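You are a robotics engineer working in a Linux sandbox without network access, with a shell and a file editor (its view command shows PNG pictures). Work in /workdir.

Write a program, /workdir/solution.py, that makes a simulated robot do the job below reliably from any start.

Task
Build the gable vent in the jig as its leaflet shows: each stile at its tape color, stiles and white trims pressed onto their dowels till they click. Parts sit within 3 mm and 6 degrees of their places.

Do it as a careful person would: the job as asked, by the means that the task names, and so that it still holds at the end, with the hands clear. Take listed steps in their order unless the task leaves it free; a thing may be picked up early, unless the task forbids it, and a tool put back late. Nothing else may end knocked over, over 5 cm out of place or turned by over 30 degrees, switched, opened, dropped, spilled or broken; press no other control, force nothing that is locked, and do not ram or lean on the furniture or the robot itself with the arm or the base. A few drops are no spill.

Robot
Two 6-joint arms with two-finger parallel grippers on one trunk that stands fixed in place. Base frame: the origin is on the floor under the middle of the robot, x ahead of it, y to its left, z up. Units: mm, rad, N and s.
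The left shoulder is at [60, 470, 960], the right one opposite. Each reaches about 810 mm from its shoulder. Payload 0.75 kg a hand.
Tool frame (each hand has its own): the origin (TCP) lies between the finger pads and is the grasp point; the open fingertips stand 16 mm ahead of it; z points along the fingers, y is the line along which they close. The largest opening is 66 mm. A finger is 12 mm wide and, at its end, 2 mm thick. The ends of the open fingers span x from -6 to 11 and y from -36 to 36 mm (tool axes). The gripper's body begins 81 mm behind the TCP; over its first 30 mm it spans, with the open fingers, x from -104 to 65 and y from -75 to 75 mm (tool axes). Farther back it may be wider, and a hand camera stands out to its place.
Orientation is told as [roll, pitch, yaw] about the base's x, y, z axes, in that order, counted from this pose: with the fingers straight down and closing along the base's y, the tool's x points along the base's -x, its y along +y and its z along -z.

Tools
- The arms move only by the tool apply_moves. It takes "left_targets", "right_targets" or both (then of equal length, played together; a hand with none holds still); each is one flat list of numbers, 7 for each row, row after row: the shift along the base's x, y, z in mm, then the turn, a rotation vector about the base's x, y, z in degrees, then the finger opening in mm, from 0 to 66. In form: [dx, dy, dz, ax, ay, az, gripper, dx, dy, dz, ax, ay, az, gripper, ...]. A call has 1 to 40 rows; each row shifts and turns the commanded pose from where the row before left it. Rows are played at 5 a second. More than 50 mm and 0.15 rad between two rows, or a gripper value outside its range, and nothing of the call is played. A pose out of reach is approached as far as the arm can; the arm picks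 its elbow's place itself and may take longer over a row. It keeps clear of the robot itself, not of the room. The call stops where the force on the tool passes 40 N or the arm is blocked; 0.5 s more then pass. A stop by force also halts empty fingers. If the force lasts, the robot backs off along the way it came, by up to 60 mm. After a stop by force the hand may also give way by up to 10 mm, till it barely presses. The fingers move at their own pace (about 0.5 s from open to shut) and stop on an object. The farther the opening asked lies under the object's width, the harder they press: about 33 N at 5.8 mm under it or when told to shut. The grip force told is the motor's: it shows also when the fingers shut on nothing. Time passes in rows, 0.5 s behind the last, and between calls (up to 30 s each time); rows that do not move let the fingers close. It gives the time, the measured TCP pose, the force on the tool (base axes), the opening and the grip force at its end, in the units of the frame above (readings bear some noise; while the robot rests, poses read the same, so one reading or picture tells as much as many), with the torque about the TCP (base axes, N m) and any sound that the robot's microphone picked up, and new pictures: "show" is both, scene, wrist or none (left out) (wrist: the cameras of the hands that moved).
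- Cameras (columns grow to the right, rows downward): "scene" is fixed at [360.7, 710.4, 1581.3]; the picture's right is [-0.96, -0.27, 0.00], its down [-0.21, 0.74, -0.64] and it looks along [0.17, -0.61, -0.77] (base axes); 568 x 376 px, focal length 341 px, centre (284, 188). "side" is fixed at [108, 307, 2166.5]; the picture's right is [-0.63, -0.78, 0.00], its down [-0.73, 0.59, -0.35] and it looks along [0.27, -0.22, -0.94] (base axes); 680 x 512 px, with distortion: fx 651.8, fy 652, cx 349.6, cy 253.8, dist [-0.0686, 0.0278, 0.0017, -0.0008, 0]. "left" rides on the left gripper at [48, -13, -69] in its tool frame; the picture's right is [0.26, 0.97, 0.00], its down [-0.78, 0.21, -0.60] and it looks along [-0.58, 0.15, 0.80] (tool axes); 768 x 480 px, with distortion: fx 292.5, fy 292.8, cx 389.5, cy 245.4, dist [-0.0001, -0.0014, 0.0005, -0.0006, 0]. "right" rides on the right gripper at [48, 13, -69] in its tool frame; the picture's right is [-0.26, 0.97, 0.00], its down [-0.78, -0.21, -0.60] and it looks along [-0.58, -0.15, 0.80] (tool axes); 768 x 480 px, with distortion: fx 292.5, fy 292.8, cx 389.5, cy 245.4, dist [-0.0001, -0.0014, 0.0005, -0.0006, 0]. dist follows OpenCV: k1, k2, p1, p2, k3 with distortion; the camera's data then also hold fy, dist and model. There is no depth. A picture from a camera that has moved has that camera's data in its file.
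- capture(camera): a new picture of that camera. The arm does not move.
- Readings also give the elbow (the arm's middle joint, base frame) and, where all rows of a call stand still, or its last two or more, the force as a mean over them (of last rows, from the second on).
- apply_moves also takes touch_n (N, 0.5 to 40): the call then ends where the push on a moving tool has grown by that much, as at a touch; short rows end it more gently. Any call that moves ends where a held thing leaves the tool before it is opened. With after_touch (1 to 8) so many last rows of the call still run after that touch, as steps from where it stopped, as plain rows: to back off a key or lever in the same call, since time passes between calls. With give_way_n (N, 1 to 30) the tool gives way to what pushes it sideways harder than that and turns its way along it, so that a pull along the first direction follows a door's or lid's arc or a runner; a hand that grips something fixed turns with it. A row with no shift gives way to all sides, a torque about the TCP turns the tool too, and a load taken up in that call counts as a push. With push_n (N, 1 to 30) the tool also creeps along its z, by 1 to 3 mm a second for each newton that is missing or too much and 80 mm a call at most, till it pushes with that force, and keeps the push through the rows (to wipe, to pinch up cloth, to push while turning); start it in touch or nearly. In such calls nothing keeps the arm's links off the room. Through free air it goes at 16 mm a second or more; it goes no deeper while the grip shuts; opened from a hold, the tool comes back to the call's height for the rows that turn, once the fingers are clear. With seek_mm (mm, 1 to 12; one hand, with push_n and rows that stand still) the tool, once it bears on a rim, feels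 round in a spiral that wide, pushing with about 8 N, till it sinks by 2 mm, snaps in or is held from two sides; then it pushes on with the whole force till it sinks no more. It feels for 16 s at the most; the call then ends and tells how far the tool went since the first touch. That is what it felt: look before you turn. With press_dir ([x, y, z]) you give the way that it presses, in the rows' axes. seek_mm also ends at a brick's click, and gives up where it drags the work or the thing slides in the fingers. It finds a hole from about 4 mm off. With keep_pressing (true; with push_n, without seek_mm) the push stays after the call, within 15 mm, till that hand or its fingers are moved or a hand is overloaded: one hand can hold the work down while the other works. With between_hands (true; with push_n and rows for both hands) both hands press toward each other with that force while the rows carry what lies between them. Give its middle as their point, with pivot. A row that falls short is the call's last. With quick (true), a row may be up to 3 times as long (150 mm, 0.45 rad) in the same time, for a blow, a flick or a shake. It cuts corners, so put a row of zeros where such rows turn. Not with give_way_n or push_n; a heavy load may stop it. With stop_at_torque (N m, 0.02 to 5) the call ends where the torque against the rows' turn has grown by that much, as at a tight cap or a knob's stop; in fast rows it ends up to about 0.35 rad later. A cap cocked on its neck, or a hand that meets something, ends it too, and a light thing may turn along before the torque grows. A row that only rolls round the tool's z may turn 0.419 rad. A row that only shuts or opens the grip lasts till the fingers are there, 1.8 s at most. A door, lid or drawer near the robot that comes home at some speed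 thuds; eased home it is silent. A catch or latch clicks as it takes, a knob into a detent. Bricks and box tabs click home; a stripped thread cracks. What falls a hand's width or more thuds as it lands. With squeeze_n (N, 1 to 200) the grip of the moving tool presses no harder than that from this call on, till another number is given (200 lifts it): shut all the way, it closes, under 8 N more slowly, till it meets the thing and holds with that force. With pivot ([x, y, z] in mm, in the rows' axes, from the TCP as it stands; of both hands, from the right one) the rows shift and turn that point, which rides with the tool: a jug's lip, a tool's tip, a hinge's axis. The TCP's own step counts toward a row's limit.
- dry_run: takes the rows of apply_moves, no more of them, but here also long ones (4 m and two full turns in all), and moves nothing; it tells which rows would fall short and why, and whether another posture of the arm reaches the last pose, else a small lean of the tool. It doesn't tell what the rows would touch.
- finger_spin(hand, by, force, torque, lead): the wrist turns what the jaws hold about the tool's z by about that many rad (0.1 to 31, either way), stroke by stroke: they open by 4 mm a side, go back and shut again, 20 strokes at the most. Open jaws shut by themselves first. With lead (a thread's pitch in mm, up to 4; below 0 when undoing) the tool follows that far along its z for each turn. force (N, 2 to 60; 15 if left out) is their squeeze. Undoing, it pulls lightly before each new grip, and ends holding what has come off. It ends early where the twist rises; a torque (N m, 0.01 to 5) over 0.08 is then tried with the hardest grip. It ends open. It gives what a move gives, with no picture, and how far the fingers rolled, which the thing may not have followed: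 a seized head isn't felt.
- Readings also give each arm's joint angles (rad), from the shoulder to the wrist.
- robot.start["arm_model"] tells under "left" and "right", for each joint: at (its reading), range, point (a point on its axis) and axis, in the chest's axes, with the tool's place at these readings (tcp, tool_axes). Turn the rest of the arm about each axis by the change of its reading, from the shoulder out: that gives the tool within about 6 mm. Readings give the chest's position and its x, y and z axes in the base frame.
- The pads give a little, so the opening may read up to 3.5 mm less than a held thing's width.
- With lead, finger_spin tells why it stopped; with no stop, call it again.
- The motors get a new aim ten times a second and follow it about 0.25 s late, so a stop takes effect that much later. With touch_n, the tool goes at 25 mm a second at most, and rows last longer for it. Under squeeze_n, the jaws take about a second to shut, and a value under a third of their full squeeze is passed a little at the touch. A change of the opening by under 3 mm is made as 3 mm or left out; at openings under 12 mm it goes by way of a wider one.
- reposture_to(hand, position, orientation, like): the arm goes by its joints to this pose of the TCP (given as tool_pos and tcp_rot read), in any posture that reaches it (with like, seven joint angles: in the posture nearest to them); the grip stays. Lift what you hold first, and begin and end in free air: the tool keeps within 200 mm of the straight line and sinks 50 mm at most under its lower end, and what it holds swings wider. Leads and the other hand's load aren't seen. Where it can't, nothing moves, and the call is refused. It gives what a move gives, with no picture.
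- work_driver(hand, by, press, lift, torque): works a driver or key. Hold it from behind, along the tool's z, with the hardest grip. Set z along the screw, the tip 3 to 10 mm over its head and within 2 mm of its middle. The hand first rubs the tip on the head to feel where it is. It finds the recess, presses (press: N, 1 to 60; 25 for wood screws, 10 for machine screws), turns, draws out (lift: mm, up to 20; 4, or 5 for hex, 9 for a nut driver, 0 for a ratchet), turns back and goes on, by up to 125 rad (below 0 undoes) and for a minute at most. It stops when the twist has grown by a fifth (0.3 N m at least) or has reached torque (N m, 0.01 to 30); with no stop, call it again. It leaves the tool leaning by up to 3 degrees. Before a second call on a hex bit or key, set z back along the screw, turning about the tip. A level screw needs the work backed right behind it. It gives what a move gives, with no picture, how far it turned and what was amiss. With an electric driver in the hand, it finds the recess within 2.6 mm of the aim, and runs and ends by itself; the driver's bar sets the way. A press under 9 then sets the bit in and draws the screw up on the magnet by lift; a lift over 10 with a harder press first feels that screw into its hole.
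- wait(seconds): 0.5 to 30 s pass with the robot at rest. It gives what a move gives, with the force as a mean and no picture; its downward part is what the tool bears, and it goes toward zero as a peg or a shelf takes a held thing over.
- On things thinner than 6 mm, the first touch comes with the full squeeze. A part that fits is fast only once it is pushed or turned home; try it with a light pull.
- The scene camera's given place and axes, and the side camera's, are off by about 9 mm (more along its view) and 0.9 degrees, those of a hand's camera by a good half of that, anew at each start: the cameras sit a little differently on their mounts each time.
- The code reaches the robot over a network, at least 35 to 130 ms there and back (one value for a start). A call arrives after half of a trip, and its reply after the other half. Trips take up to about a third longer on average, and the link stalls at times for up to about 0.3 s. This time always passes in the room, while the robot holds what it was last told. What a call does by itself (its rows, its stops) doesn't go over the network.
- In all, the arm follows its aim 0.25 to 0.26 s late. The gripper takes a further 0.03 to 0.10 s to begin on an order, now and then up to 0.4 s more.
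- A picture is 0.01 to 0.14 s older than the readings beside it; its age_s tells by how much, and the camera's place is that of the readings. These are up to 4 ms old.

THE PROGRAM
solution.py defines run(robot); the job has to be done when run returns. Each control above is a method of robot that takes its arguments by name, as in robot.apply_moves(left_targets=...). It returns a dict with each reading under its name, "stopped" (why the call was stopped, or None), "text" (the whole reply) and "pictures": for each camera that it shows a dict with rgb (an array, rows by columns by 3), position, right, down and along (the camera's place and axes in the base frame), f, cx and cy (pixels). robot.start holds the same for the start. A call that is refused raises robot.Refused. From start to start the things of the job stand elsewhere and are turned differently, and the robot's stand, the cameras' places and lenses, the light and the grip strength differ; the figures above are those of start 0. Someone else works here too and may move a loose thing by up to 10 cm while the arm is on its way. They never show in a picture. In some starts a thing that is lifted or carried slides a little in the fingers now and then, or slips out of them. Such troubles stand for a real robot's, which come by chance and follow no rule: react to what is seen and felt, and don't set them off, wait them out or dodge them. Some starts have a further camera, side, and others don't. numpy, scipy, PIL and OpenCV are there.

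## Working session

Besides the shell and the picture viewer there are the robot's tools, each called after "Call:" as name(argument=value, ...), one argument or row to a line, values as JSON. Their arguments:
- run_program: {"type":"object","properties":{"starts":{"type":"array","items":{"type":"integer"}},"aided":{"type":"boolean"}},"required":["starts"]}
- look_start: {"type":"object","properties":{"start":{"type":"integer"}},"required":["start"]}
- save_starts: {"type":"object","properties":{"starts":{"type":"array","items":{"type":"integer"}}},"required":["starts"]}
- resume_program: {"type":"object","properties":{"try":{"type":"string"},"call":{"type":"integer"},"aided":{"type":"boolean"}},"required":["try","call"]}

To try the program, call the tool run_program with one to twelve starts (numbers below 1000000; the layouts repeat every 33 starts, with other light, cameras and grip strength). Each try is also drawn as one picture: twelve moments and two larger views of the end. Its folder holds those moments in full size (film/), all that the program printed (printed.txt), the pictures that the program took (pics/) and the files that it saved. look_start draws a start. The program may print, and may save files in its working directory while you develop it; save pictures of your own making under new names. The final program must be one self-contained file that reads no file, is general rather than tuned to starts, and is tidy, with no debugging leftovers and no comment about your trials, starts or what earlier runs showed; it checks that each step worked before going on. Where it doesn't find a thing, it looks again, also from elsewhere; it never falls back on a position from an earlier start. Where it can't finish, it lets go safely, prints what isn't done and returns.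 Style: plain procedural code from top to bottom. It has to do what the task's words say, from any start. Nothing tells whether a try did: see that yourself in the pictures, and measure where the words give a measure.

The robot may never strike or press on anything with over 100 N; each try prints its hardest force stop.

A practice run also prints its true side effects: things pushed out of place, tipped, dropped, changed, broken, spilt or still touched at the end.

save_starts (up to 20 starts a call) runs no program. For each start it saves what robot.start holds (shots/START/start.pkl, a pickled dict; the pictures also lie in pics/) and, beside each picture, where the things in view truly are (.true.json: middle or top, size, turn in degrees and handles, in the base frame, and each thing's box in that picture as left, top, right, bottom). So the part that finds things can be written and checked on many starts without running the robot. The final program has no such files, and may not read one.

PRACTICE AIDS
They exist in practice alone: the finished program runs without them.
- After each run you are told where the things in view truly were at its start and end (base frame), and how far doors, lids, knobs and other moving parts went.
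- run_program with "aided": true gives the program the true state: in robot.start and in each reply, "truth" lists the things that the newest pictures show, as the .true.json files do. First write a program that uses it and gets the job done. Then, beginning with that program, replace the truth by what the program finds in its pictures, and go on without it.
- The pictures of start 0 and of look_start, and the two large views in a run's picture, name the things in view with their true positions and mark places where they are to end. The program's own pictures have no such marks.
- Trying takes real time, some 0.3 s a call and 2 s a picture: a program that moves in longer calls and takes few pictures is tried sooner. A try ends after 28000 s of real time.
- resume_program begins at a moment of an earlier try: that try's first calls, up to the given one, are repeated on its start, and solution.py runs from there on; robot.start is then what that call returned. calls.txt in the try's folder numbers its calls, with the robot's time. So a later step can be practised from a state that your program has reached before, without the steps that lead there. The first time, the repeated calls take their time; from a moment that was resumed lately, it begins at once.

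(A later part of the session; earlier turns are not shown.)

View /workdir/tmp/a.png

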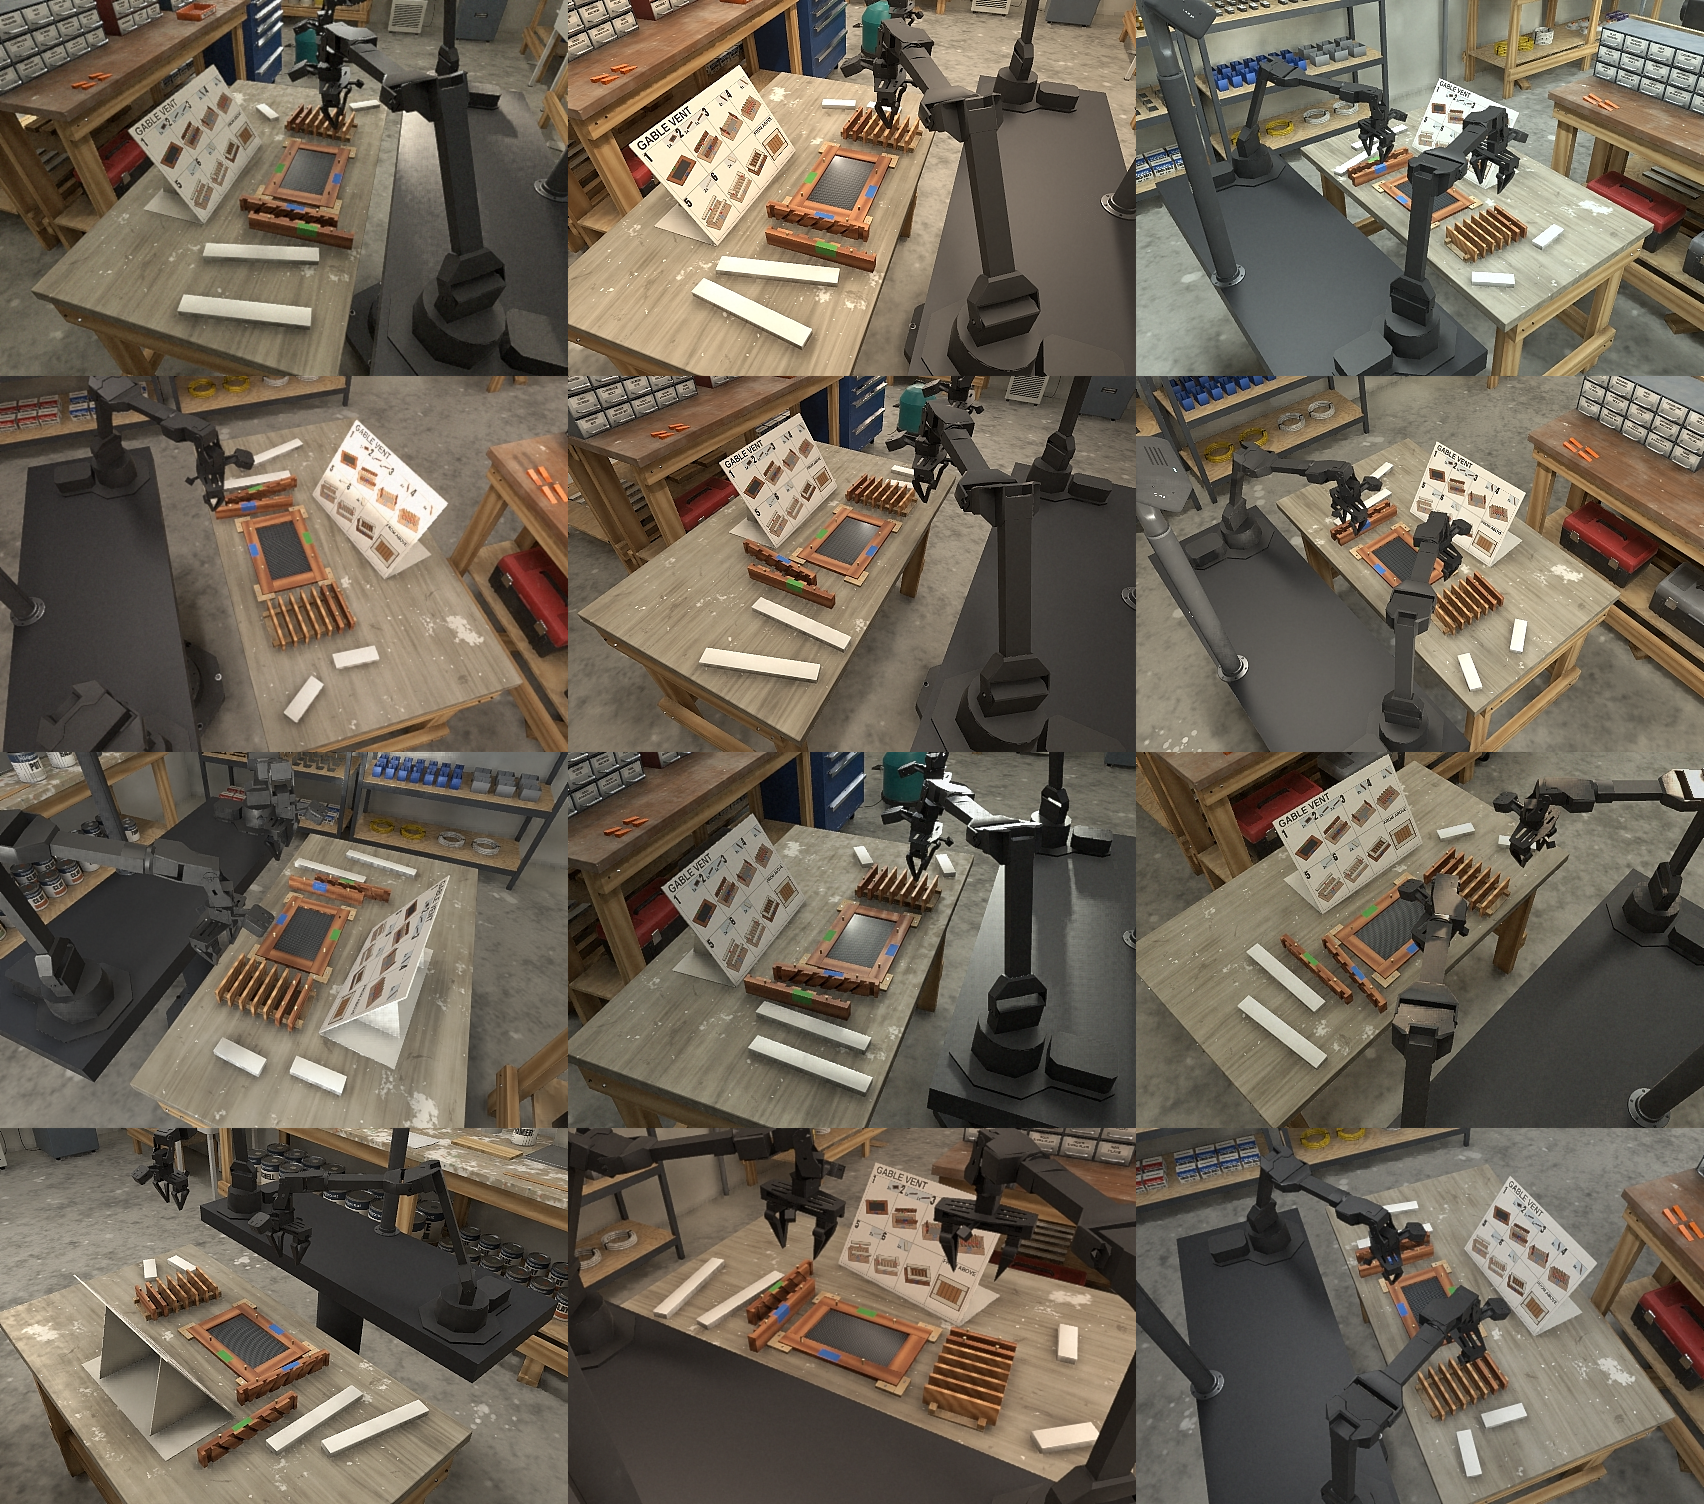

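```bash
cd /workdir; mkdir -p dev; cat > dev/explib.py <<'EOF'
import numpy as np, pickle, time, cv2
from scipy.spatial.transform import Rotation as Rot
R0=np.diag([-1.,1.,-1.])
S={}
def rot(rpy): return Rot.from_euler('xyz',rpy).as_matrix()@R0
def rpy_of(R): return Rot.from_matrix(R@R0).as_euler('xyz')
def upd(r):
    for k,v in r.items():
        if k not in('pictures',): S[k]=v
    return r
def pose(h): return np.array(S[h+'_tool_pos'],float), rot(S[h+'_tcp_rot'])
GR={'left':66,'right':66}
def rows_to(h,p,R,grip=None,step=40,rstep=7):
    p0,Rc=pose(h)
    d=np.array(p,float)-p0
    rv=np.degrees(Rot.from_matrix(R@Rc.T).as_rotvec())
    n=int(max(1,np.ceil(np.linalg.norm(d)/step),np.ceil(np.linalg.norm(rv)/rstep)))
    if grip is not None: GR[h]=grip
    return [list(d/n)+list(rv/n)+[GR[h]]]*n
def go(robot,h,p,R,grip=None,step=40,rstep=7,**kw):
    rows=rows_to(h,p,R,grip,step,rstep)
    for i in range(0,len(rows),40):
        r=upd(robot.apply_moves(**{h+'_targets':[float(x) for row in rows[i:i+40] for x in row]},**kw))
        if r['stopped']: print('STOP',r['stopped']); break
    return r
N=[0]
def snap(robot,cam,name):
    r=robot.capture(camera=cam)
    pic=r['pictures'][cam]
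    pickle.dump({'pic':pic,'S':dict(S),'truth':r.get('truth')},open(f'{name}.pkl','wb'))
    cv2.imwrite(f'{name}.png',pic['rgb'][:,:,::-1])
    return r
def D(*a): return rot(np.radians(a))
EOF
cat > dev/exp1.py <<'EOF'
def run(robot):
    upd(robot.start)
    print([a for a in dir(robot) if not a.startswith('_')])
    import os; print(os.getcwd())
    r=snap(robot,'left','s0'); print(r.keys()); print(r['text'])
    h='left'
    r=go(robot,h,[600,80,1000],D(0,-30,-10)); print(r['text']); snap(robot,h,'leaf1')
    r=go(robot,h,[680,100,960],D(0,-25,-10)); snap(robot,h,'leaf2')
    r=go(robot,h,[680,-20,960],D(0,-25,-10)); snap(robot,h,'leaf3')
    r=go(robot,h,[520,-20,920],D(0,15,0)); snap(robot,h,'frame1')
    r=go(robot,h,[480,20,830],D(0,0,0)); snap(robot,h,'frame2')
    r=go(robot,h,[580,30,850],D(0,0,90)); snap(robot,h,'stile1')
    r=go(robot,h,[590,130,850],D(0,0,90)); snap(robot,h,'stile2')
    r=go(robot,h,[590,190,880],D(0,20,90)); snap(robot,h,'stile3')
    r=go(robot,h,[590,190,880],D(0,0,0)); 
    r=go(robot,h,[600,280,850],D(0,0,-90)); snap(robot,h,'stile4')
    r=go(robot,h,[580,220,850],D(0,0,-90)); snap(robot,h,'stile5');print(r['text'])
    r=go(robot,h,[580,60,830],D(0,0,-90)); snap(robot,h,'frame3');print(r['text'])
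    r=go(robot,h,[450,350,950],D(0,0,0)); snap(robot,h,'trim1')
    h='right'
    r=go(robot,h,[450,-300,900],D(0,0,0)); snap(robot,h,'rack1')
    r=go(robot,h,[580,-380,850],D(0,0,77)); snap(robot,h,'rack2')
    r=go(robot,h,[640,-390,830],D(0,0,77)); snap(robot,h,'rack3');print(r['text'])
EOF
cat dev/explib.py dev/exp1.py > solution.py
```

```text
(no output)
```

Call:
run_program(
  starts=[0],
  aided=true,
)

```text
start 0: the program ran to its end; ended at 25 s after 32 calls; force stops 0; side effects: none; picture: runs/004_start0/film.png
truly, at the start (base frame, mm): end board middle [638.0, -321.0, 773.0], turned -103.0 degrees; end board middle [671.0, -328.0, 773.0], turned -103.0 degrees; cedar slat middle [472.0, -283.0, 770.0], turned -103.0 degrees; cedar slat middle [505.0, -291.0, 770.0], turned -103.0 degrees; cedar slat middle [538.0, -298.0, 770.0], turned -103.0 degrees; cedar slat middle [572.0, -306.0, 770.0], turned -103.0 degrees; cedar slat middle [605.0, -313.0, 770.0], turned -103.0 degrees; blue taped stile middle [594.0, 169.0, 767.0], turned 0.0 degrees; green taped stile middle [642.0, 236.0, 767.0], turned 11.0 degrees; long trim middle [563.0, 323.0, 749.0], turned -3.0 degrees; long trim middle [556.0, 429.0, 749.0], turned 162.0 degrees; short trim middle [509.0, -491.0, 749.0], turned 172.0 degrees; short trim middle [639.0, -485.0, 749.0], turned -94.0 degrees; screen frame middle [580.0, -20.0, 753.0], turned -90.0 degrees; slat rack middle [572.0, -306.0, 750.0], turned -103.0 degrees
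truly, at the end (base frame, mm): end board middle [638.0, -321.0, 773.0], turned -103.0 degrees; end board middle [671.0, -328.0, 773.0], turned -103.0 degrees; cedar slat middle [472.0, -283.0, 770.0], turned -103.0 degrees; cedar slat middle [505.0, -291.0, 770.0], turned -103.0 degrees; cedar slat middle [538.0, -298.0, 770.0], turned -103.0 degrees; cedar slat middle [572.0, -306.0, 770.0], turned -103.0 degrees; cedar slat middle [605.0, -313.0, 770.0], turned -103.0 degrees; blue taped stile middle [594.0, 169.0, 767.0], turned 0.0 degrees; green taped stile middle [642.0, 236.0, 767.0], turned 11.0 degrees; long trim middle [563.0, 323.0, 749.0], turned -3.0 degrees; long trim middle [556.0, 429.0, 749.0], turned 162.0 degrees; short trim middle [509.0, -491.0, 749.0], turned 172.0 degrees; short trim middle [639.0, -485.0, 749.0], turned -94.0 degrees; slat rack middle [572.0, -306.0, 750.0], turned -103.0 degrees; screen frame middle [580.0, -20.0, 753.0], turned -90.0 degrees; gable vent leaflet middle [858.0, -62.0, 873.0], turned -95.0 degrees
]
left_tcp_rot: [-0.103, 0.192, 0.586]
left_wrist_force: [0.6, 0.4, 0.7]
left_ft_torque: [-0.01, 0.08, 0.03]
left_opening: 66.0
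left_grip_force: 0.0
left_joint angles: [0.401, 1.145, 0.0, 0.271, 0.222, 1.742, 1.033]
left_elbow: [333.9, 354.1, 1029.0]
left hand out of reach, approached as far as the arm can: row 2 (row 2: the arm is stretched; short by 2.0 mm and 0.122 rad)
right_tool_pos: [358.7, -350.0, 1071.7]
right_tcp_rot: [-0.007, 0.019, 0.002]
right_wrist_force: [-0.9, 0.1, -0.3]
right_ft_torque: [0.05, -0.01, -0.02]
right_opening: 66.0
right_grip_force: 0.1
right_joint angles: [0.38, -0.11, 0.0, 1.658, 0.0, 1.614, 0.379]
right_elbow: [84.2, -460.0, 1264.9]
left joints allow a turn about the tool's z of: [4.014, -1.92]
chest position: [-0.0, 0.0, 959.9]
chest axes: [[1.0, 0.0, 0.0], [0.0, 1.0, 0.0], [0.0, 0.0, 1.0]]
time: 16.8
left_tool_pos: [585.7, 200.5, 872.4]
left_tcp_rot: [-0.101, 0.192, 0.536]
left_wrist_force: [3.1, -0.6, 0.0]
left_ft_torque: [-0.02, 0.05, 0.01]
left_opening: 66.0
left_grip_force: 0.2
left_joint angles: [0.401, 1.145, 0.0, 0.298, 0.218, 1.726, 0.977]
left_elbow: [333.9, 354.1, 1029.0]
left hand out of reach, approached as far as the arm can: row 1 (row 1: joint 2 at its end (1 is at the shoulder); short by 5.0 mm and 0.052 rad)
right_tool_pos: [358.7, -350.0, 1071.7]
right_tcp_rot: [-0.007, 0.019, 0.002]
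right_wrist_force: [-0.3, -1.1, -0.4]
right_ft_torque: [0.04, -0.04, -0.02]
right_opening: 66.0
right_grip_force: 0.0
right_joint angles: [0.38, -0.11, 0.0, 1.658, 0.0, 1.614, 0.379]
right_elbow: [84.2, -460.0, 1264.9]
left joints allow a turn about the tool's z of: [4.014, -2.094]
chest position: [-0.0, 0.0, 959.9]
chest axes: [[1.0, 0.0, 0.0], [0.0, 1.0, 0.0], [0.0, 0.0, 1.0]]
time: 25.2
left_tool_pos: [449.8, 347.1, 954.2]
left_tcp_rot: [-0.017, 0.011, -0.016]
left_wrist_force: [3.8, -1.5, -0.5]
left_ft_torque: [-0.05, 0.06, 0.04]
left_opening: 66.0
left_grip_force: 0.1
left_joint angles: [0.295, 0.216, 0.0, 1.646, 0.021, 1.285, 0.274]
left_elbow: [177.1, 433.8, 1239.9]
right_tool_pos: [640.0, -391.2, 827.9]
right_tcp_rot: [0.005, -0.004, 1.344]
right_wrist_force: [-6.8, -0.8, 0.6]
right_ft_torque: [0.02, 0.0, -0.05]
right_opening: 66.0
right_grip_force: 0.0
right_joint angles: [0.134, 1.031, 0.0, 0.656, 0.003, 1.457, -1.211]
right_elbow: [345.0, -431.8, 1063.0]
right joints allow a turn about the tool's z of: [4.189, -1.745]
chest position: [-0.0, 0.0, 959.9]
chest axes: [[1.0, 0.0, 0.0], [0.0, 1.0, 0.0], [0.0, 0.0, 1.0]]
```

```bash
cd /workdir; ls . runs/004_start0 runs/004_start0/*/ | head -120; head -c 3500 runs/004_start0/printed.txt; cat runs/004_start0/calls.txt | cut -c1-200 | head
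```

```text
.:
dev
pics
runs
shots
solution.py
start0
tmp

runs/004_start0:
calls.txt
film
film.png
frame1.pkl
frame1.png
frame2.pkl
frame2.png
frame3.pkl
frame3.png
leaf1.pkl
leaf1.png
leaf2.pkl
leaf2.png
leaf3.pkl
leaf3.png
pics
printed.txt
rack1.pkl
rack1.png
rack2.pkl
rack2.png
rack3.pkl
rack3.png
s0.pkl
s0.png
solution.py
stile1.pkl
stile1.png
stile2.pkl
stile2.png
stile3.pkl
stile3.png
stile4.pkl
stile4.png
stile5.pkl
stile5.png
trim1.pkl
trim1.png

runs/004_start0/film/:
00_0s.png
01_0s.png
02_6s.png
03_6s.png
04_12s.png
05_12s.png
06_17s.png
07_17s.png
08_24s.png
09_24s.png
10_25s.png
11_25s.png

runs/004_start0/pics/:
000_left.json
000_left.png
000_right.json
000_right.png
000_scene.json
000_scene.png
000_side.json
000_side.png
001_left.json
001_left.png
003_left.json
003_left.png
005_left.json
005_left.png
007_left.json
007_left.png
009_left.json
009_left.png
012_left.json
012_left.png
014_left.json
014_left.png
016_left.json
016_left.png
019_left.json
019_left.png
022_left.json
022_left.png
024_left.json
024_left.png
027_left.json
027_left.png
029_left.json
029_left.png
031_right.json
031_right.png
034_right.json
034_right.png
036_right.json
036_right.png
['Refused', 'start']
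/workdir/runs/004_start0
dict_keys(['stopped', 'text', 'taken', 'truth', 'pictures'])
taken
time: 2.0
left_tool_pos: [539.2, 64.8, 996.3]
left_tcp_rot: [-0.016, -0.385, -0.133]
left_wrist_force: [-0.6, 0.1, 1.4]
left_ft_torque: [0.0, 0.05, 0.04]
left_opening: 66.0
left_grip_force: 0.1
left_joint angles: [0.77, 0.988, 0.0, 0.22, -0.213, 1.607, 0.59]
left_elbow: [264.2, 272.9, 1074.9]
left hand out of reach, approached as far as the arm can: row 6 (row 6: the arm is stretched; short by 25.0 mm and 0.052 rad)
right_tool_pos: [358.8, -349.9, 1071.7]
right_tcp_rot: [-0.007, 0.019, 0.002]
right_wrist_force: [-0.6, -0.1, -0.4]
right_ft_torque: [0.03, -0.02, -0.01]
right_opening: 66.0
right_grip_force: 0.0
right_joint angles: [0.38, -0.11, 0.0, 1.658, 0.0, 1.614, 0.379]
right_elbow: [84.2, -460.0, 1264.9]
left joints allow a turn about the tool's z of: [3.665, -2.443]
chest position: [-0.0, 0.0, 959.9]
chest axes: [[1.0, 0.0, 0.0], [0.0, 1.0, 0.0], [0.0, 0.0, 1.0]]
time: 15.9
left_tool_pos: [586.6, 199.7, 880.7]
left_tcp_rot: [-0.103, 0.192, 0.586]
left_wrist_force: [0.6, 0.4, 0.7]
left_ft_torque: [-0.01, 0.08, 0.03]
left_opening: 66.0
left_grip_force: 0.0
left_joint angles: [0.401, 1.145, 0.0, 0.271, 0.222, 1.742, 1.033]
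left_elbow: [333.9, 354.1, 1029.0]
left hand out of reach, approached as far as the arm can: row 2 (row 2: the arm is stretched; short by 2.0 mm and 0.122 rad)
right_tool_pos: [358.7, -350.0, 1071.7]
right_tcp_rot: [-0.007, 0.019, 0.002]
right_wrist_force: [-0.9, 0.1, -0.3]
right_ft_torque: [0.05, -0.01, -0.02]
right_opening: 66.0
right_grip_force: 0.1
right_joint angles: [0.38, -0.11, 0.0, 1.658, 0.0, 1.614, 0.379]
right_elbow: [84.2, -460.0, 1264.9]
left joints allow a turn about the tool's z of: [4.014, -1.92]
chest position: [-0.0, 0.0, 959.9]
chest axes: [[1.0, 0.0, 0.0], [0.0, 1.0, 0.0], [0.0, 0.0, 1.0]]
time: 16.8
left_tool_pos: [585.7, 200.5, 872.4]
left_tcp_rot: [-0.101, 0.192, 0.536]
left_wrist_force: [3.1, -0.6, 0.0]
left_ft_torque: [-0.02, 0.05, 0.01]
left_opening: 66.0
left_grip_force: 0.2
left_joint angles: [0.401, 1.145, 0.0, 0.298, 0.218, 1.726, 0.977]
left_elbow: [333.9, 354.1, 1029.0]
left hand out of reach, approached as far as the arm can: row 1 (row 1: joint 2 at its end (1 is at the shoulder); short by 5.0 mm and 0.052 rad)
right_tool_pos: [358.7, -350.0, 1071.7]
right_tcp_rot: [-0.007, 0.019, 0.002]
right_wrist_force: [-0.3, -1.1, -0.4]
right_ft_torque: [0.04, -0.04, -0.02]
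right_opening: 66.0
right_grip_force: 0.0
right_joint angles: [0.38, -0.11, 0.0, 1.658, 0.0, 1.614, 0.379]
right_elbow: [84.2, -460.0, 1264.9]
left joints allow a turn about the tool's z of: [4.014, -2.094]
chest position: [-0.0, 0.0, 959.9]
chest axes: [[1.0, 0.0, 0.0], [0.0, 1.0, 0.0], [0.0, 0.0, 1.0]]
time: 25.2
left_tool_pos: [449.8, 347.1, 954.2]
left_tcp_rot: [-0.017, 0.011, -0.016]
left_wrist_force: [3.8, -1.5, -0.5]
left_ft_torque: [-0.05, 0.06, 0.04]
left_opening: 66.0
left_grip_force: 0.1
left_joint angles: [0.295, 0.216, 0.0, 1.646, 0.021, 1.285, 0.274]
left_elbow: [177.1, 433.8, 1239.9]
right_tool_pos: [640.0, -391.2, 827.9]
right_tcp_rot: [0.005, -0.004, 1.344]
right_wrist_force: [-6.8, -0.8, 0.6]
right_ft_torque: [0.02, 0.0, -0.05]
right_opening: 66.0
right_grip_force: 0.0
right_joint angles: [0.134, 1.031, 0.0, 0.656, 0.003, 1.457, -1.211]
right_elbow: [345.0, -431.8, 1063.0]
right joints allow a turn about the tool's z of: [4.189, -1.745]
chest position: [-0.0, 0.0, 959.9]
chest axes: [[1.0, 0.0, 01 0.1 s capture
2 2.0 s apply_moves
3 2.1 s capture
4 3.0 s apply_moves
5 3.1 s capture
6 3.9 s apply_moves
7 4.0 s capture
8 4.8 s apply_moves
9 5.0 s capture
10 6.2 s apply_moves
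```

```bash
cd /workdir/runs/004_start0; python3 -c "
import cv2,numpy as np
n=['leaf2','leaf3','frame1','frame2','stile1','stile2']
ims=[cv2.imread(f'{s}.png')[::-1,::-1] for s in n]
cv2.imwrite('/workdir/tmp/a.png',np.vstack([np.hstack(ims[i:i+2]) for i in range(0,6,2)]))
n=['stile3','stile5','trim1','rack1','rack2','rack3']
ims=[cv2.imread(f'{s}.png')[::-1,::-1] for s in n]
cv2.imwrite('/workdir/tmp/b.png',np.vstack([np.hstack(ims[i:i+2]) for i in range(0,6,2)]))
"
```

```text
(no output)
```

View /workdir/tmp/a.png

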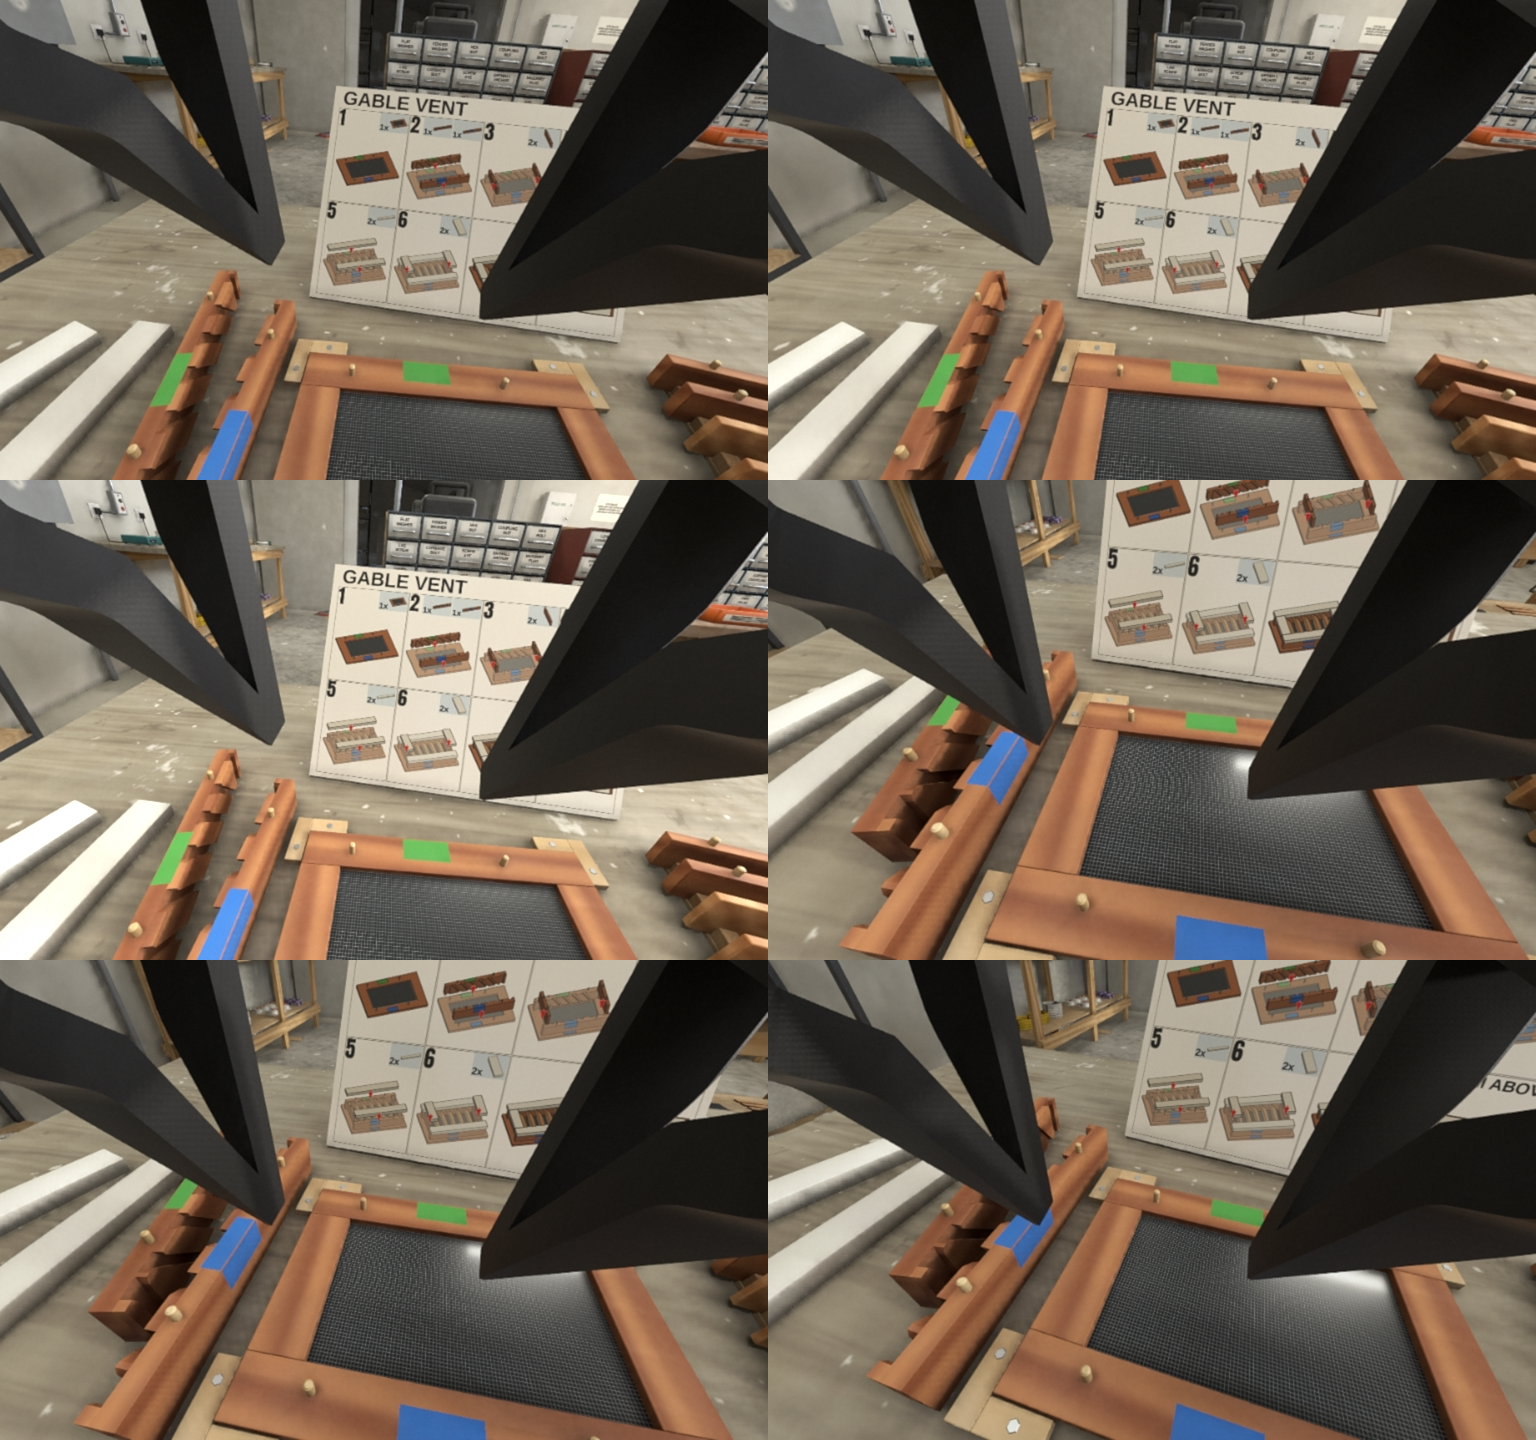

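View /workdir/tmp/b.png

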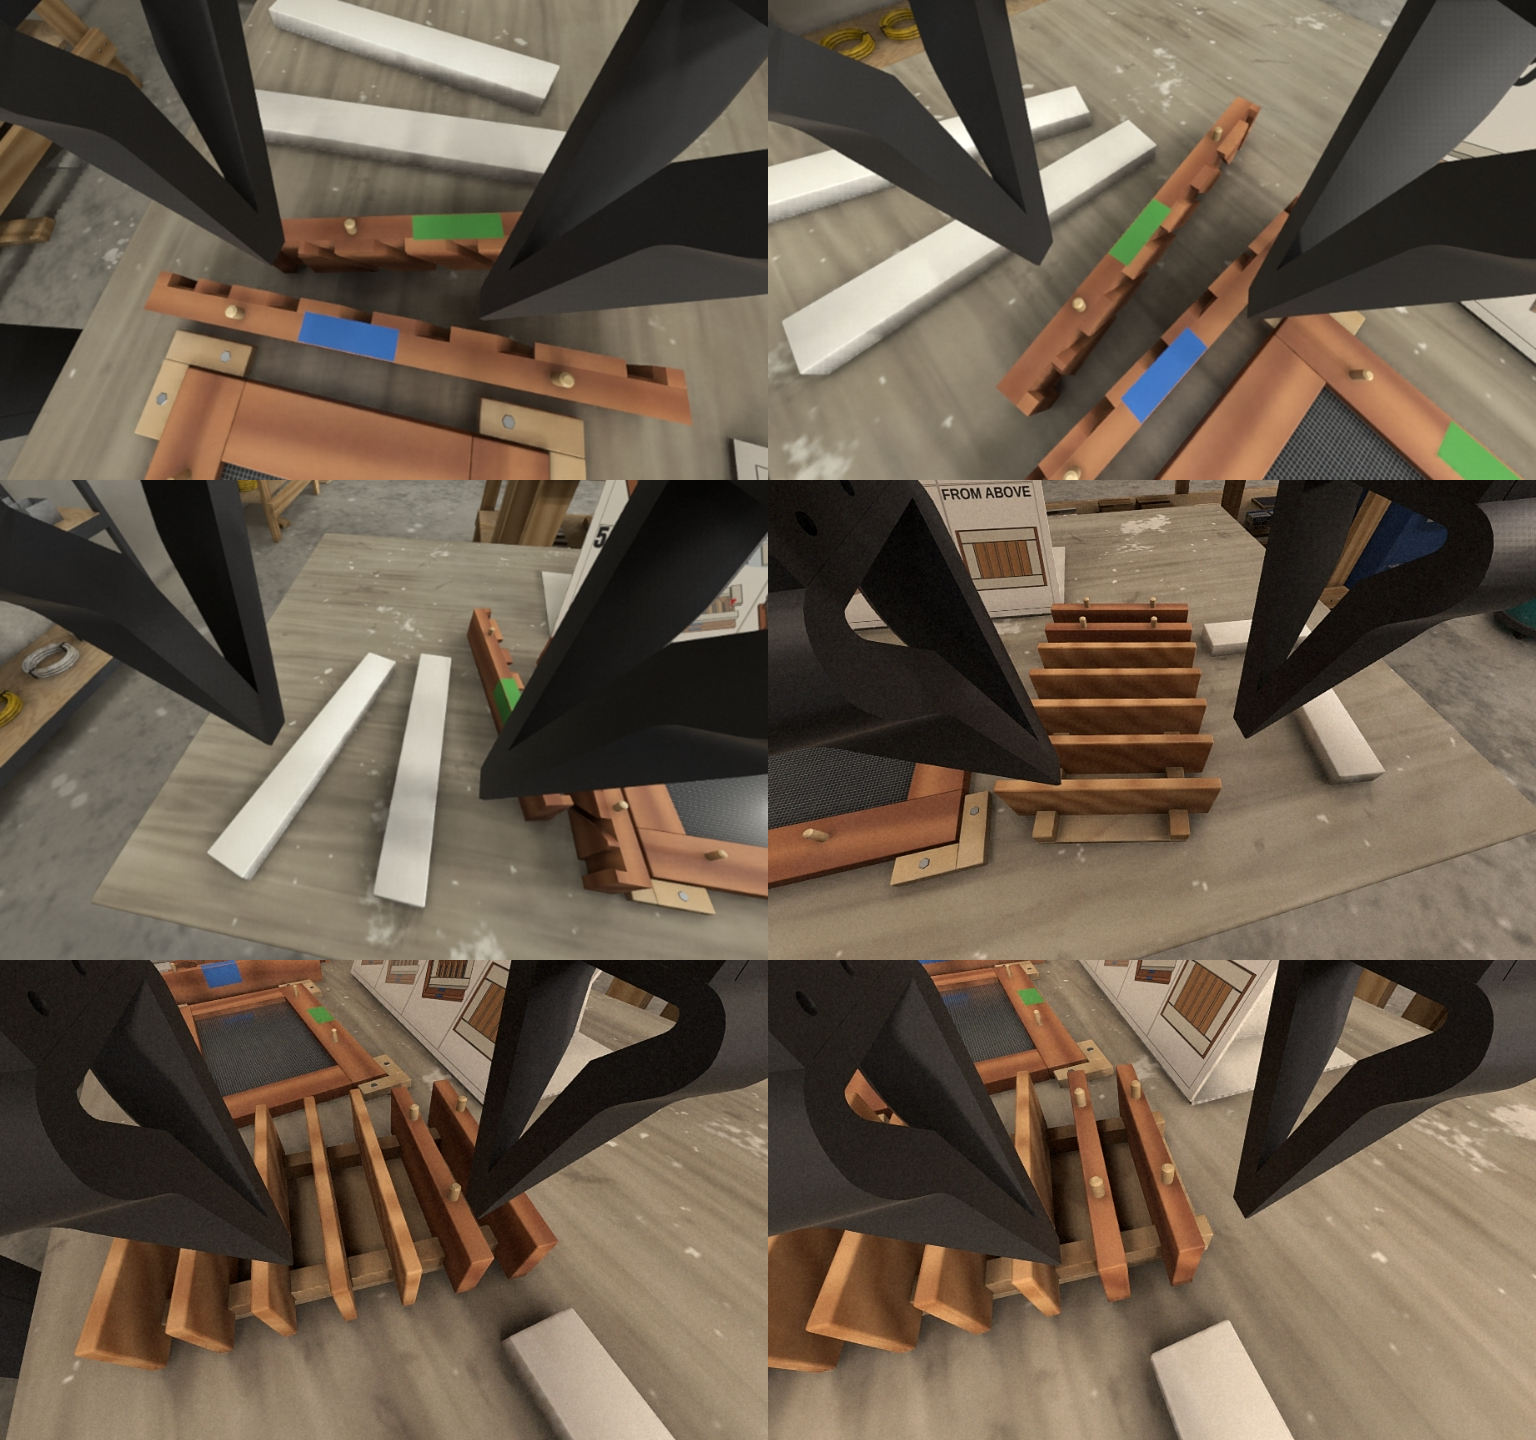

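```bash
cd /workdir; cat > dev/kin.py <<'EOF'
import numpy as np
from scipy.spatial.transform import Rotation as Rot
R0=np.diag([-1.,1.,-1.])
def Rx(a): c,s=np.cos(a),np.sin(a); return np.array([[1,0,0],[0,c,-s],[0,s,c]])
def Ry(a): c,s=np.cos(a),np.sin(a); return np.array([[c,0,s],[0,1,0],[-s,0,c]])
def Rz(a): c,s=np.cos(a),np.sin(a); return np.array([[c,-s,0],[s,c,0],[0,0,1]])
SH={'left':np.array([60,470,960.]),'right':np.array([60,-470,960.])}
SG={'left':-1,'right':1}
def fk(h,q):
    q=[q[0],q[1],q[3],q[4],q[5],q[6]] if len(q)==7 else q
    s=SG[h]
    A=Rz(s*q[0])@Ry(q[1]); e=SH[h]+A@[60,0,300]
    A=A@Ry(q[2]); w=e+A@[0,0,300]
    A=A@Rz(s*q[3])@Ry(q[4])@Rz(s*q[5])
    return w+A[:,2]*199.7,A
def ik(h,p,R):
    s=SG[h]; w=np.array(p)-199.7*R[:,2]-SH[h]
    r=np.hypot(w[0],w[1]); d=np.hypot(r,w[2]); L1=np.hypot(60,300); L2=300
    if d>L1+L2: return None
    q1=np.arctan2(w[1],w[0])
    up=np.arctan2(r,w[2])-np.arccos((L1*L1+d*d-L2*L2)/(2*L1*d))
    q2=up-np.arctan2(60,300)
    phi=np.arctan2(r-L1*np.sin(up),w[2]-L1*np.cos(up))
    M=(Rz(q1)@Ry(phi)).T@R
    q6=np.arccos(np.clip(M[2,2],-1,1)); q5=np.arctan2(M[1,2],M[0,2]); q7=np.arctan2(M[2,1],-M[2,0])
    return np.array([s*q1,q2,phi-q2,s*q5,q6,s*q7])
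if __name__=='__main__':
    import pickle,glob
    for f in sorted(glob.glob('runs/004_start0/*.pkl'))[::2]:
        S=pickle.load(open(f,'rb'))['S']
        for h in ['right' if 'rack' in f else 'left']:
            p,R=fk(h,S[h+'_joint angles']); Rr=Rot.from_euler('xyz',S[h+'_tcp_rot']).as_matrix()@R0
            q=ik(h,S[h+'_tool_pos'],Rr)
            print(np.round(p-S[h+'_tool_pos'],1),np.round(Rot.from_matrix(R@Rr.T).as_rotvec(),3),S[h+'_joint angles'],None if q is None else np.round(q,3))
EOF
python3 dev/kin.py; cd runs/004_start0;  python3 -c "
import cv2,numpy as np
a=cv2.imread('stile1.png')[::-1,::-1][0:200,330:620]
cv2.imwrite('/workdir/tmp/a.png',cv2.resize(a,None,fx=4,fy=4,interpolation=cv2.INTER_CUBIC))"
```

```text
[ 0.2  0.  -0.1] [-0.     0.001 -0.002] [0.768, 0.99, 0.0, 0.223, -0.211, 1.599, 0.579] [ 0.769  0.982  0.24  -0.212  1.591  0.583]
[0.4 0.1 0.1] [-0.001 -0.    -0.   ] [0.401, 1.145, 0.0, 0.298, 0.218, 1.726, 0.977] [0.402 1.141 0.307 0.217 1.722 0.977]
[ 0.2 -0.6  0.1] [ 0.001 -0.001 -0.002] [0.77, 1.0, 0.0, 0.201, -0.215, 1.607, 0.581] [ 0.769  0.961  0.28  -0.214  1.568  0.591]
[ 0.6  0.4 -0.1] [ 0.     0.001 -0.   ] [0.407, 0.318, 0.0, 1.693, 0.0, 1.143, 0.412] [ 4.070e-01  3.150e-01  1.697e+00 -1.000e-03  1.140e+00  4.120e-01]
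[0.3 0.  0.3] [-0.002 -0.001  0.001] [0.134, 1.031, 0.0, 0.656, 0.003, 1.457, -1.211] [ 0.133  1.03   0.659  0.006  1.456 -1.211]
[-0.2 -0.2 -0.5] [0.001 0.002 0.001] [0.792, 1.136, 0.0, 0.213, -0.115, 1.66, 0.735] [ 0.792  1.113  0.258 -0.115  1.637  0.737]
[ 0.7 -0.3  0.9] [-0.003 -0.002 -0.001] [0.384, 0.949, 0.0, 0.719, 0.302, 1.381, 1.922] [0.385 0.947 0.724 0.3   1.379 1.923]
[ 0.  -0.  -0.1] [-0.001  0.002 -0.   ] [0.401, 1.145, 0.0, 0.271, 0.222, 1.742, 1.033] [0.402 1.134 0.293 0.22  1.73  1.031]
```

View /workdir/tmp/a.png

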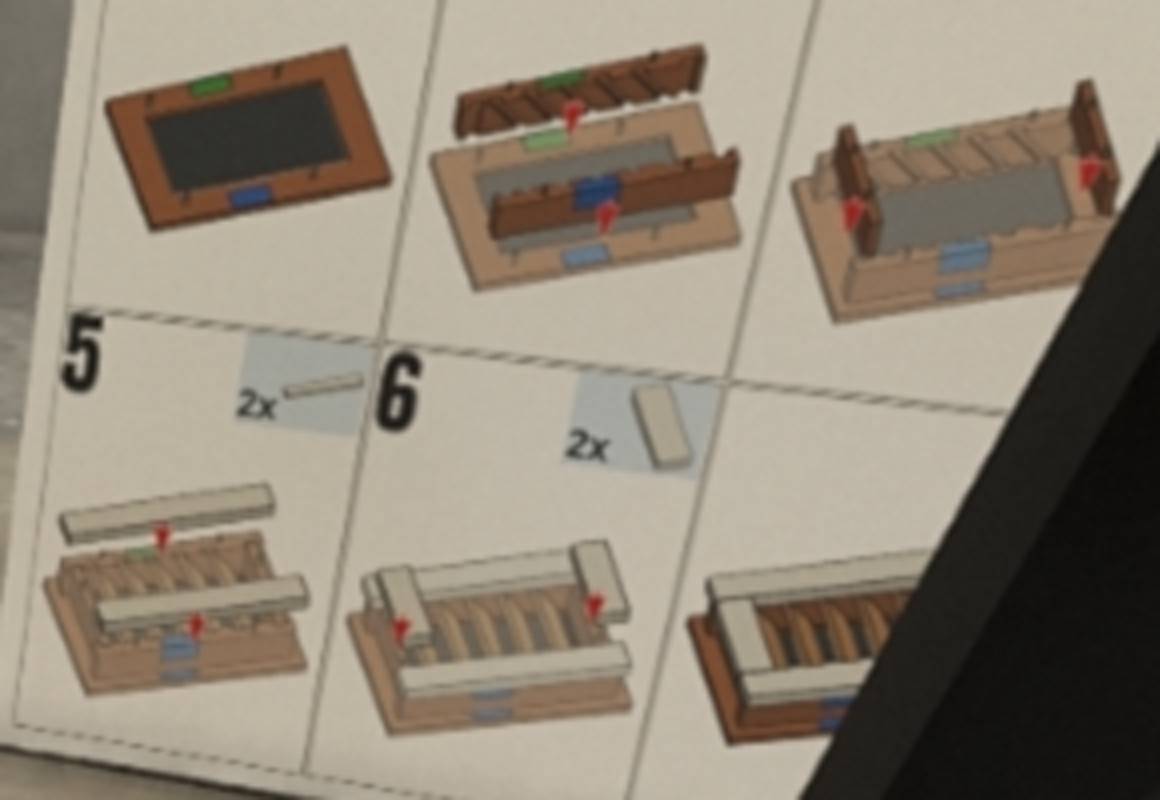

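```bash
cd /workdir; sed -i '/^if __name__/,$d' dev/kin.py; cat >> dev/explib.py <<'EOF'
LIM=np.array([[-3.05,3.05],[-1.81,1.21],[0.3,3.1],[-3.05,3.05],[-1.83,2.19],[-3.03,3.03]])
def ok(q): return q is not None and np.all(q>LIM[:,0]) and np.all(q<LIM[:,1])
def goj(robot,h,p,R,grip=None,**kw):
    q1=ik(h,p,R)
    if not ok(q1): print('unreachable',h,p,q1); return None
    p0,Rc=pose(h); q0=np.array(S[h+'_joint angles'])[[0,1,3,4,5,6]]
    if grip is not None: GR[h]=grip
    n=1
    while True:
        P=[(p0,Rc)]+[fk(h,q0+(q1-q0)*i/n) for i in range(1,n+1)]
        rows=[list(b[0]-a[0])+list(np.degrees(Rot.from_matrix(b[1]@a[1].T).as_rotvec()))+[GR[h]] for a,b in zip(P,P[1:])]
        if all(np.linalg.norm(r[:3])<45 and np.linalg.norm(r[3:6])<8.3 for r in rows): break
        n+=1
    for i in range(0,len(rows),40):
        r=upd(robot.apply_moves(**{h+'_targets':[float(x) for row in rows[i:i+40] for x in row]},**kw))
        if r['stopped']: print('STOP',r['stopped']); break
    return r
def camT(h):
    s=1 if h=='left' else -1
    M=np.array([[0.26*s,0.97,0],[-0.78,0.21*s,-0.60],[-0.58,0.15*s,0.80]]).T
    u,_,vt=np.linalg.svd(M); return np.array([48,-13*s,-69.]),u@vt
def look(robot,h,cp,tg,down,name,grip=None):
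    cp=np.array(cp,float); a=np.array(tg)-cp; a/=np.linalg.norm(a)
    d=np.array(down,float); d-=a*(a@d); d/=np.linalg.norm(d)
    Rc=np.column_stack([np.cross(d,a),d,a]); t,M=camT(h)
    R=Rc@M.T; p=cp-R@t
    if goj(robot,h,p,R,grip) is not None: snap(robot,h,name)
def grip(robot,h,g,**kw):
    GR[h]=g
    return upd(robot.apply_moves(**{h+'_targets':[0,0,0,0,0,0,g]*2},**kw))
def brief(h): print(h,S['time'],S[h+'_tool_pos'],np.degrees(S[h+'_tcp_rot']).round(1),'F',S[h+'_wrist_force'],'op',S[h+'_opening'],S[h+'_grip_force'])
EOF
cat > dev/exp2.py <<'EOF'
def run(robot):
    upd(robot.start)
    h='right'
    goj(robot,h,[300,-400,1000],D(0,0,0))
    h='left'
    look(robot,h,[430,30,960],[430,30,756],[0,1,0],'f1')
    look(robot,h,[430,30,960],[430,30,756],[0,1,0],'f2',grip=0)
    look(robot,h,[400,60,900],[430,30,756],[-1,0.3,0],'f3',grip=66)
    look(robot,h,[400,30,900],[430,30,756],[1,0,0],'f4')
    look(robot,h,[340,100,860],[430,30,756],[1,-1,0],'f5')
    look(robot,h,[440,250,940],[440,270,756],[0,1,0],'st1')
    look(robot,h,[440,250,940],[440,270,756],[0,1,0],'st2',grip=0)
    goj(robot,h,[430,241,860],D(0,0,0),grip=45); snap(robot,h,'g0')
    goj(robot,h,[430,241,800],D(0,0,0),grip=45); snap(robot,h,'g1'); brief(h)
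    goj(robot,h,[430,241,775],D(0,0,0),grip=45); snap(robot,h,'g2'); brief(h)
    r=grip(robot,h,0); snap(robot,h,'g3'); brief(h); print(r['text'])
    go(robot,h,[430,241,900],D(0,0,0)); snap(robot,h,'g4'); brief(h)
    goj(robot,h,[400,60,1000],D(0,0,0)); snap(robot,h,'g5'); brief(h)
    goj(robot,h,[400,60,1000],D(0,0,170)); snap(robot,h,'g6'); brief(h)
    goj(robot,h,[400,60,1000],D(0,0,150)); brief(h)
    h='right'
    goj(robot,h,[300,-200,1000],D(0,0,60))
    look(robot,h,[450,-100,1030],[400,60,985],[0,0,1],'in1'); brief(h)
    look(robot,h,[380,-100,1010],[400,60,985],[0,0,1],'in2'); brief(h)
    goj(robot,'left',[400,60,1020],D(40,0,160)); brief('left')
    snap(robot,h,'in3')
    goj(robot,'left',[400,60,1020],D(70,0,160)); brief('left')
    snap(robot,h,'in4')
EOF
cat dev/kin.py dev/explib.py dev/exp2.py > solution.py
```

```text
(no output)
```

Call:
run_program(
  starts=[7],
  aided=true,
)

```text
start 7: the program ran to its end; ended at 55 s after 37 calls; force stops 0; side effects: none; picture: runs/005_start7/film.png
truly, at the start (base frame, mm): end board middle [481.0, -238.0, 773.0], turned -91.0 degrees; end board middle [515.0, -239.0, 773.0], turned -91.0 degrees; cedar slat middle [311.0, -236.0, 770.0], turned -91.0 degrees; cedar slat middle [345.0, -236.0, 770.0], turned -91.0 degrees; cedar slat middle [379.0, -237.0, 770.0], turned -91.0 degrees; cedar slat middle [413.0, -237.0, 770.0], turned -91.0 degrees; cedar slat middle [447.0, -238.0, 770.0], turned -91.0 degrees; blue taped stile middle [426.0, 241.0, 767.0], turned 0.0 degrees; green taped stile middle [508.0, 288.0, 767.0], turned 2.0 degrees; long trim middle [401.0, 371.0, 749.0], turned -4.0 degrees; long trim middle [568.0, 501.0, 749.0], turned -8.0 degrees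; short trim middle [432.0, -420.0, 749.0], turned 176.0 degrees; short trim middle [615.0, -391.0, 749.0], turned -1.0 degrees; slat rack middle [413.0, -237.0, 750.0], turned -91.0 degrees; screen frame middle [430.0, 30.0, 753.0], turned -90.0 degrees; gable vent leaflet middle [698.0, -88.0, 873.0], turned -96.0 degrees
truly, at the end (base frame, mm): end board middle [481.0, -238.0, 773.0], turned -91.0 degrees; end board middle [515.0, -239.0, 773.0], turned -91.0 degrees; cedar slat middle [311.0, -236.0, 770.0], turned -91.0 degrees; cedar slat middle [345.0, -236.0, 770.0], turned -91.0 degrees; cedar slat middle [379.0, -237.0, 770.0], turned -91.0 degrees; cedar slat middle [413.0, -237.0, 770.0], turned -91.0 degrees; cedar slat middle [447.0, -238.0, 770.0], turned -91.0 degrees; blue taped stile middle [408.0, 14.0, 763.0], turned 66.0 degrees; green taped stile middle [507.0, 289.0, 767.0], turned 2.0 degrees; long trim middle [401.0, 371.0, 749.0], turned -4.0 degrees; long trim middle [568.0, 501.0, 749.0], turned -8.0 degrees; short trim middle [432.0, -420.0, 749.0], turned 176.0 degrees; short trim middle [615.0, -391.0, 749.0], turned -1.0 degrees; screen frame middle [430.0, 30.0, 753.0], turned -90.0 degrees; slat rack middle [413.0, -237.0, 750.0], turned -91.0 degrees; gable vent leaflet middle [698.0, -88.0, 873.0], turned -96.0 degrees
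unreachable left [415.98666975  30.35410531 816.46377433] None
left 28.0 [435.2, 239.2, 804.6] [-0.2 -0.4 -0.4] F [0.0, -0.3, 0.4] op 45.2 0.0
left 29.1 [429.2, 239.9, 773.2] [ 0.2 -0.4 -0.6] F [-0.3, -0.3, 1.8] op 45.2 0.0
left 30.8 [428.3, 240.5, 771.4] [ 0.4 -0.1 -0.1] F [0.3, -0.6, 2.6] op 21.4 33.4
time: 30.8
left_tool_pos: [428.3, 240.5, 771.4]
left_tcp_rot: [0.007, -0.002, -0.002]
left_wrist_force: [0.3, -0.6, 2.6]
left_mean force: [-0.38, -0.24, 1.77]
left_ft_torque: [-0.02, 0.04, 0.06]
left_opening: 21.4
left_grip_force: 33.4
left_joint angles: [0.56, 0.588, 0.0, 1.738, -0.009, 0.819, 0.562]
left_elbow: [243.0, 355.0, 1177.0]
right_tool_pos: [303.9, -399.2, 1003.2]
right_tcp_rot: [0.005, -0.004, 0.002]
right_wrist_force: [1.8, 1.5, 0.3]
right_mean force: [2.15, 1.15, 0.84]
right_ft_torque: [0.0, -0.01, -0.02]
right_opening: 65.9
right_grip_force: 0.0
right_joint angles: [0.279, -0.33, 0.0, 2.103, 0.005, 1.365, 0.276]
right_elbow: [21.0, -481.1, 1263.0]
left joints allow a turn about the tool's z of: [3.491, -2.443]
chest position: [0.0, -0.1, 960.0]
chest axes: [[1.0, 0.0, 0.0], [0.0, 1.0, 0.0], [0.0, 0.0, 1.0]]
left 32.4 [425.2, 242.0, 886.2] [1.1 1.4 0.2] F [-0.5, 0.0, -2.8] op 21.4 33.1
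left 34.3 [401.7, 58.4, 1005.6] [-0.4 -0.8 -0.7] F [-4.1, 3.5, -2.6] op 21.4 32.8
left 39.5 [406.4, 60.7, 1004.9] [ -1.9  -2.2 171.3] F [0.7, -0.8, 0.7] op 21.4 32.4
left 40.8 [398.6, 59.1, 988.7] [-1.0e-01 -1.2e+00  1.5e+02] F [3.2, -5.1, 0.0] op 21.4 33.1
right 45.6 [428.2, -18.9, 1001.9] [-10.3 -37.3 125.8] F [-3.9, -3.1, -0.9] op 65.9 0.0
right 47.1 [394.0, -16.7, 989.8] [-14.7 -41.7 103.8] F [3.7, 2.6, -0.1] op 65.9 0.1
left 49.0 [399.4, 58.5, 1021.6] [3.930e+01 1.000e-01 1.607e+02] F [3.5, -2.7, 1.1] op 21.4 33.0
STOP stopped in row 26 (left hand): the held thing left the tool; the commanded pose is now the measured one
left 54.9 [391.9, 57.9, 1030.9] [-51.5  26.8  -6.6] F [-0.3, -1.2, 1.6] op 0.0 23.2
```

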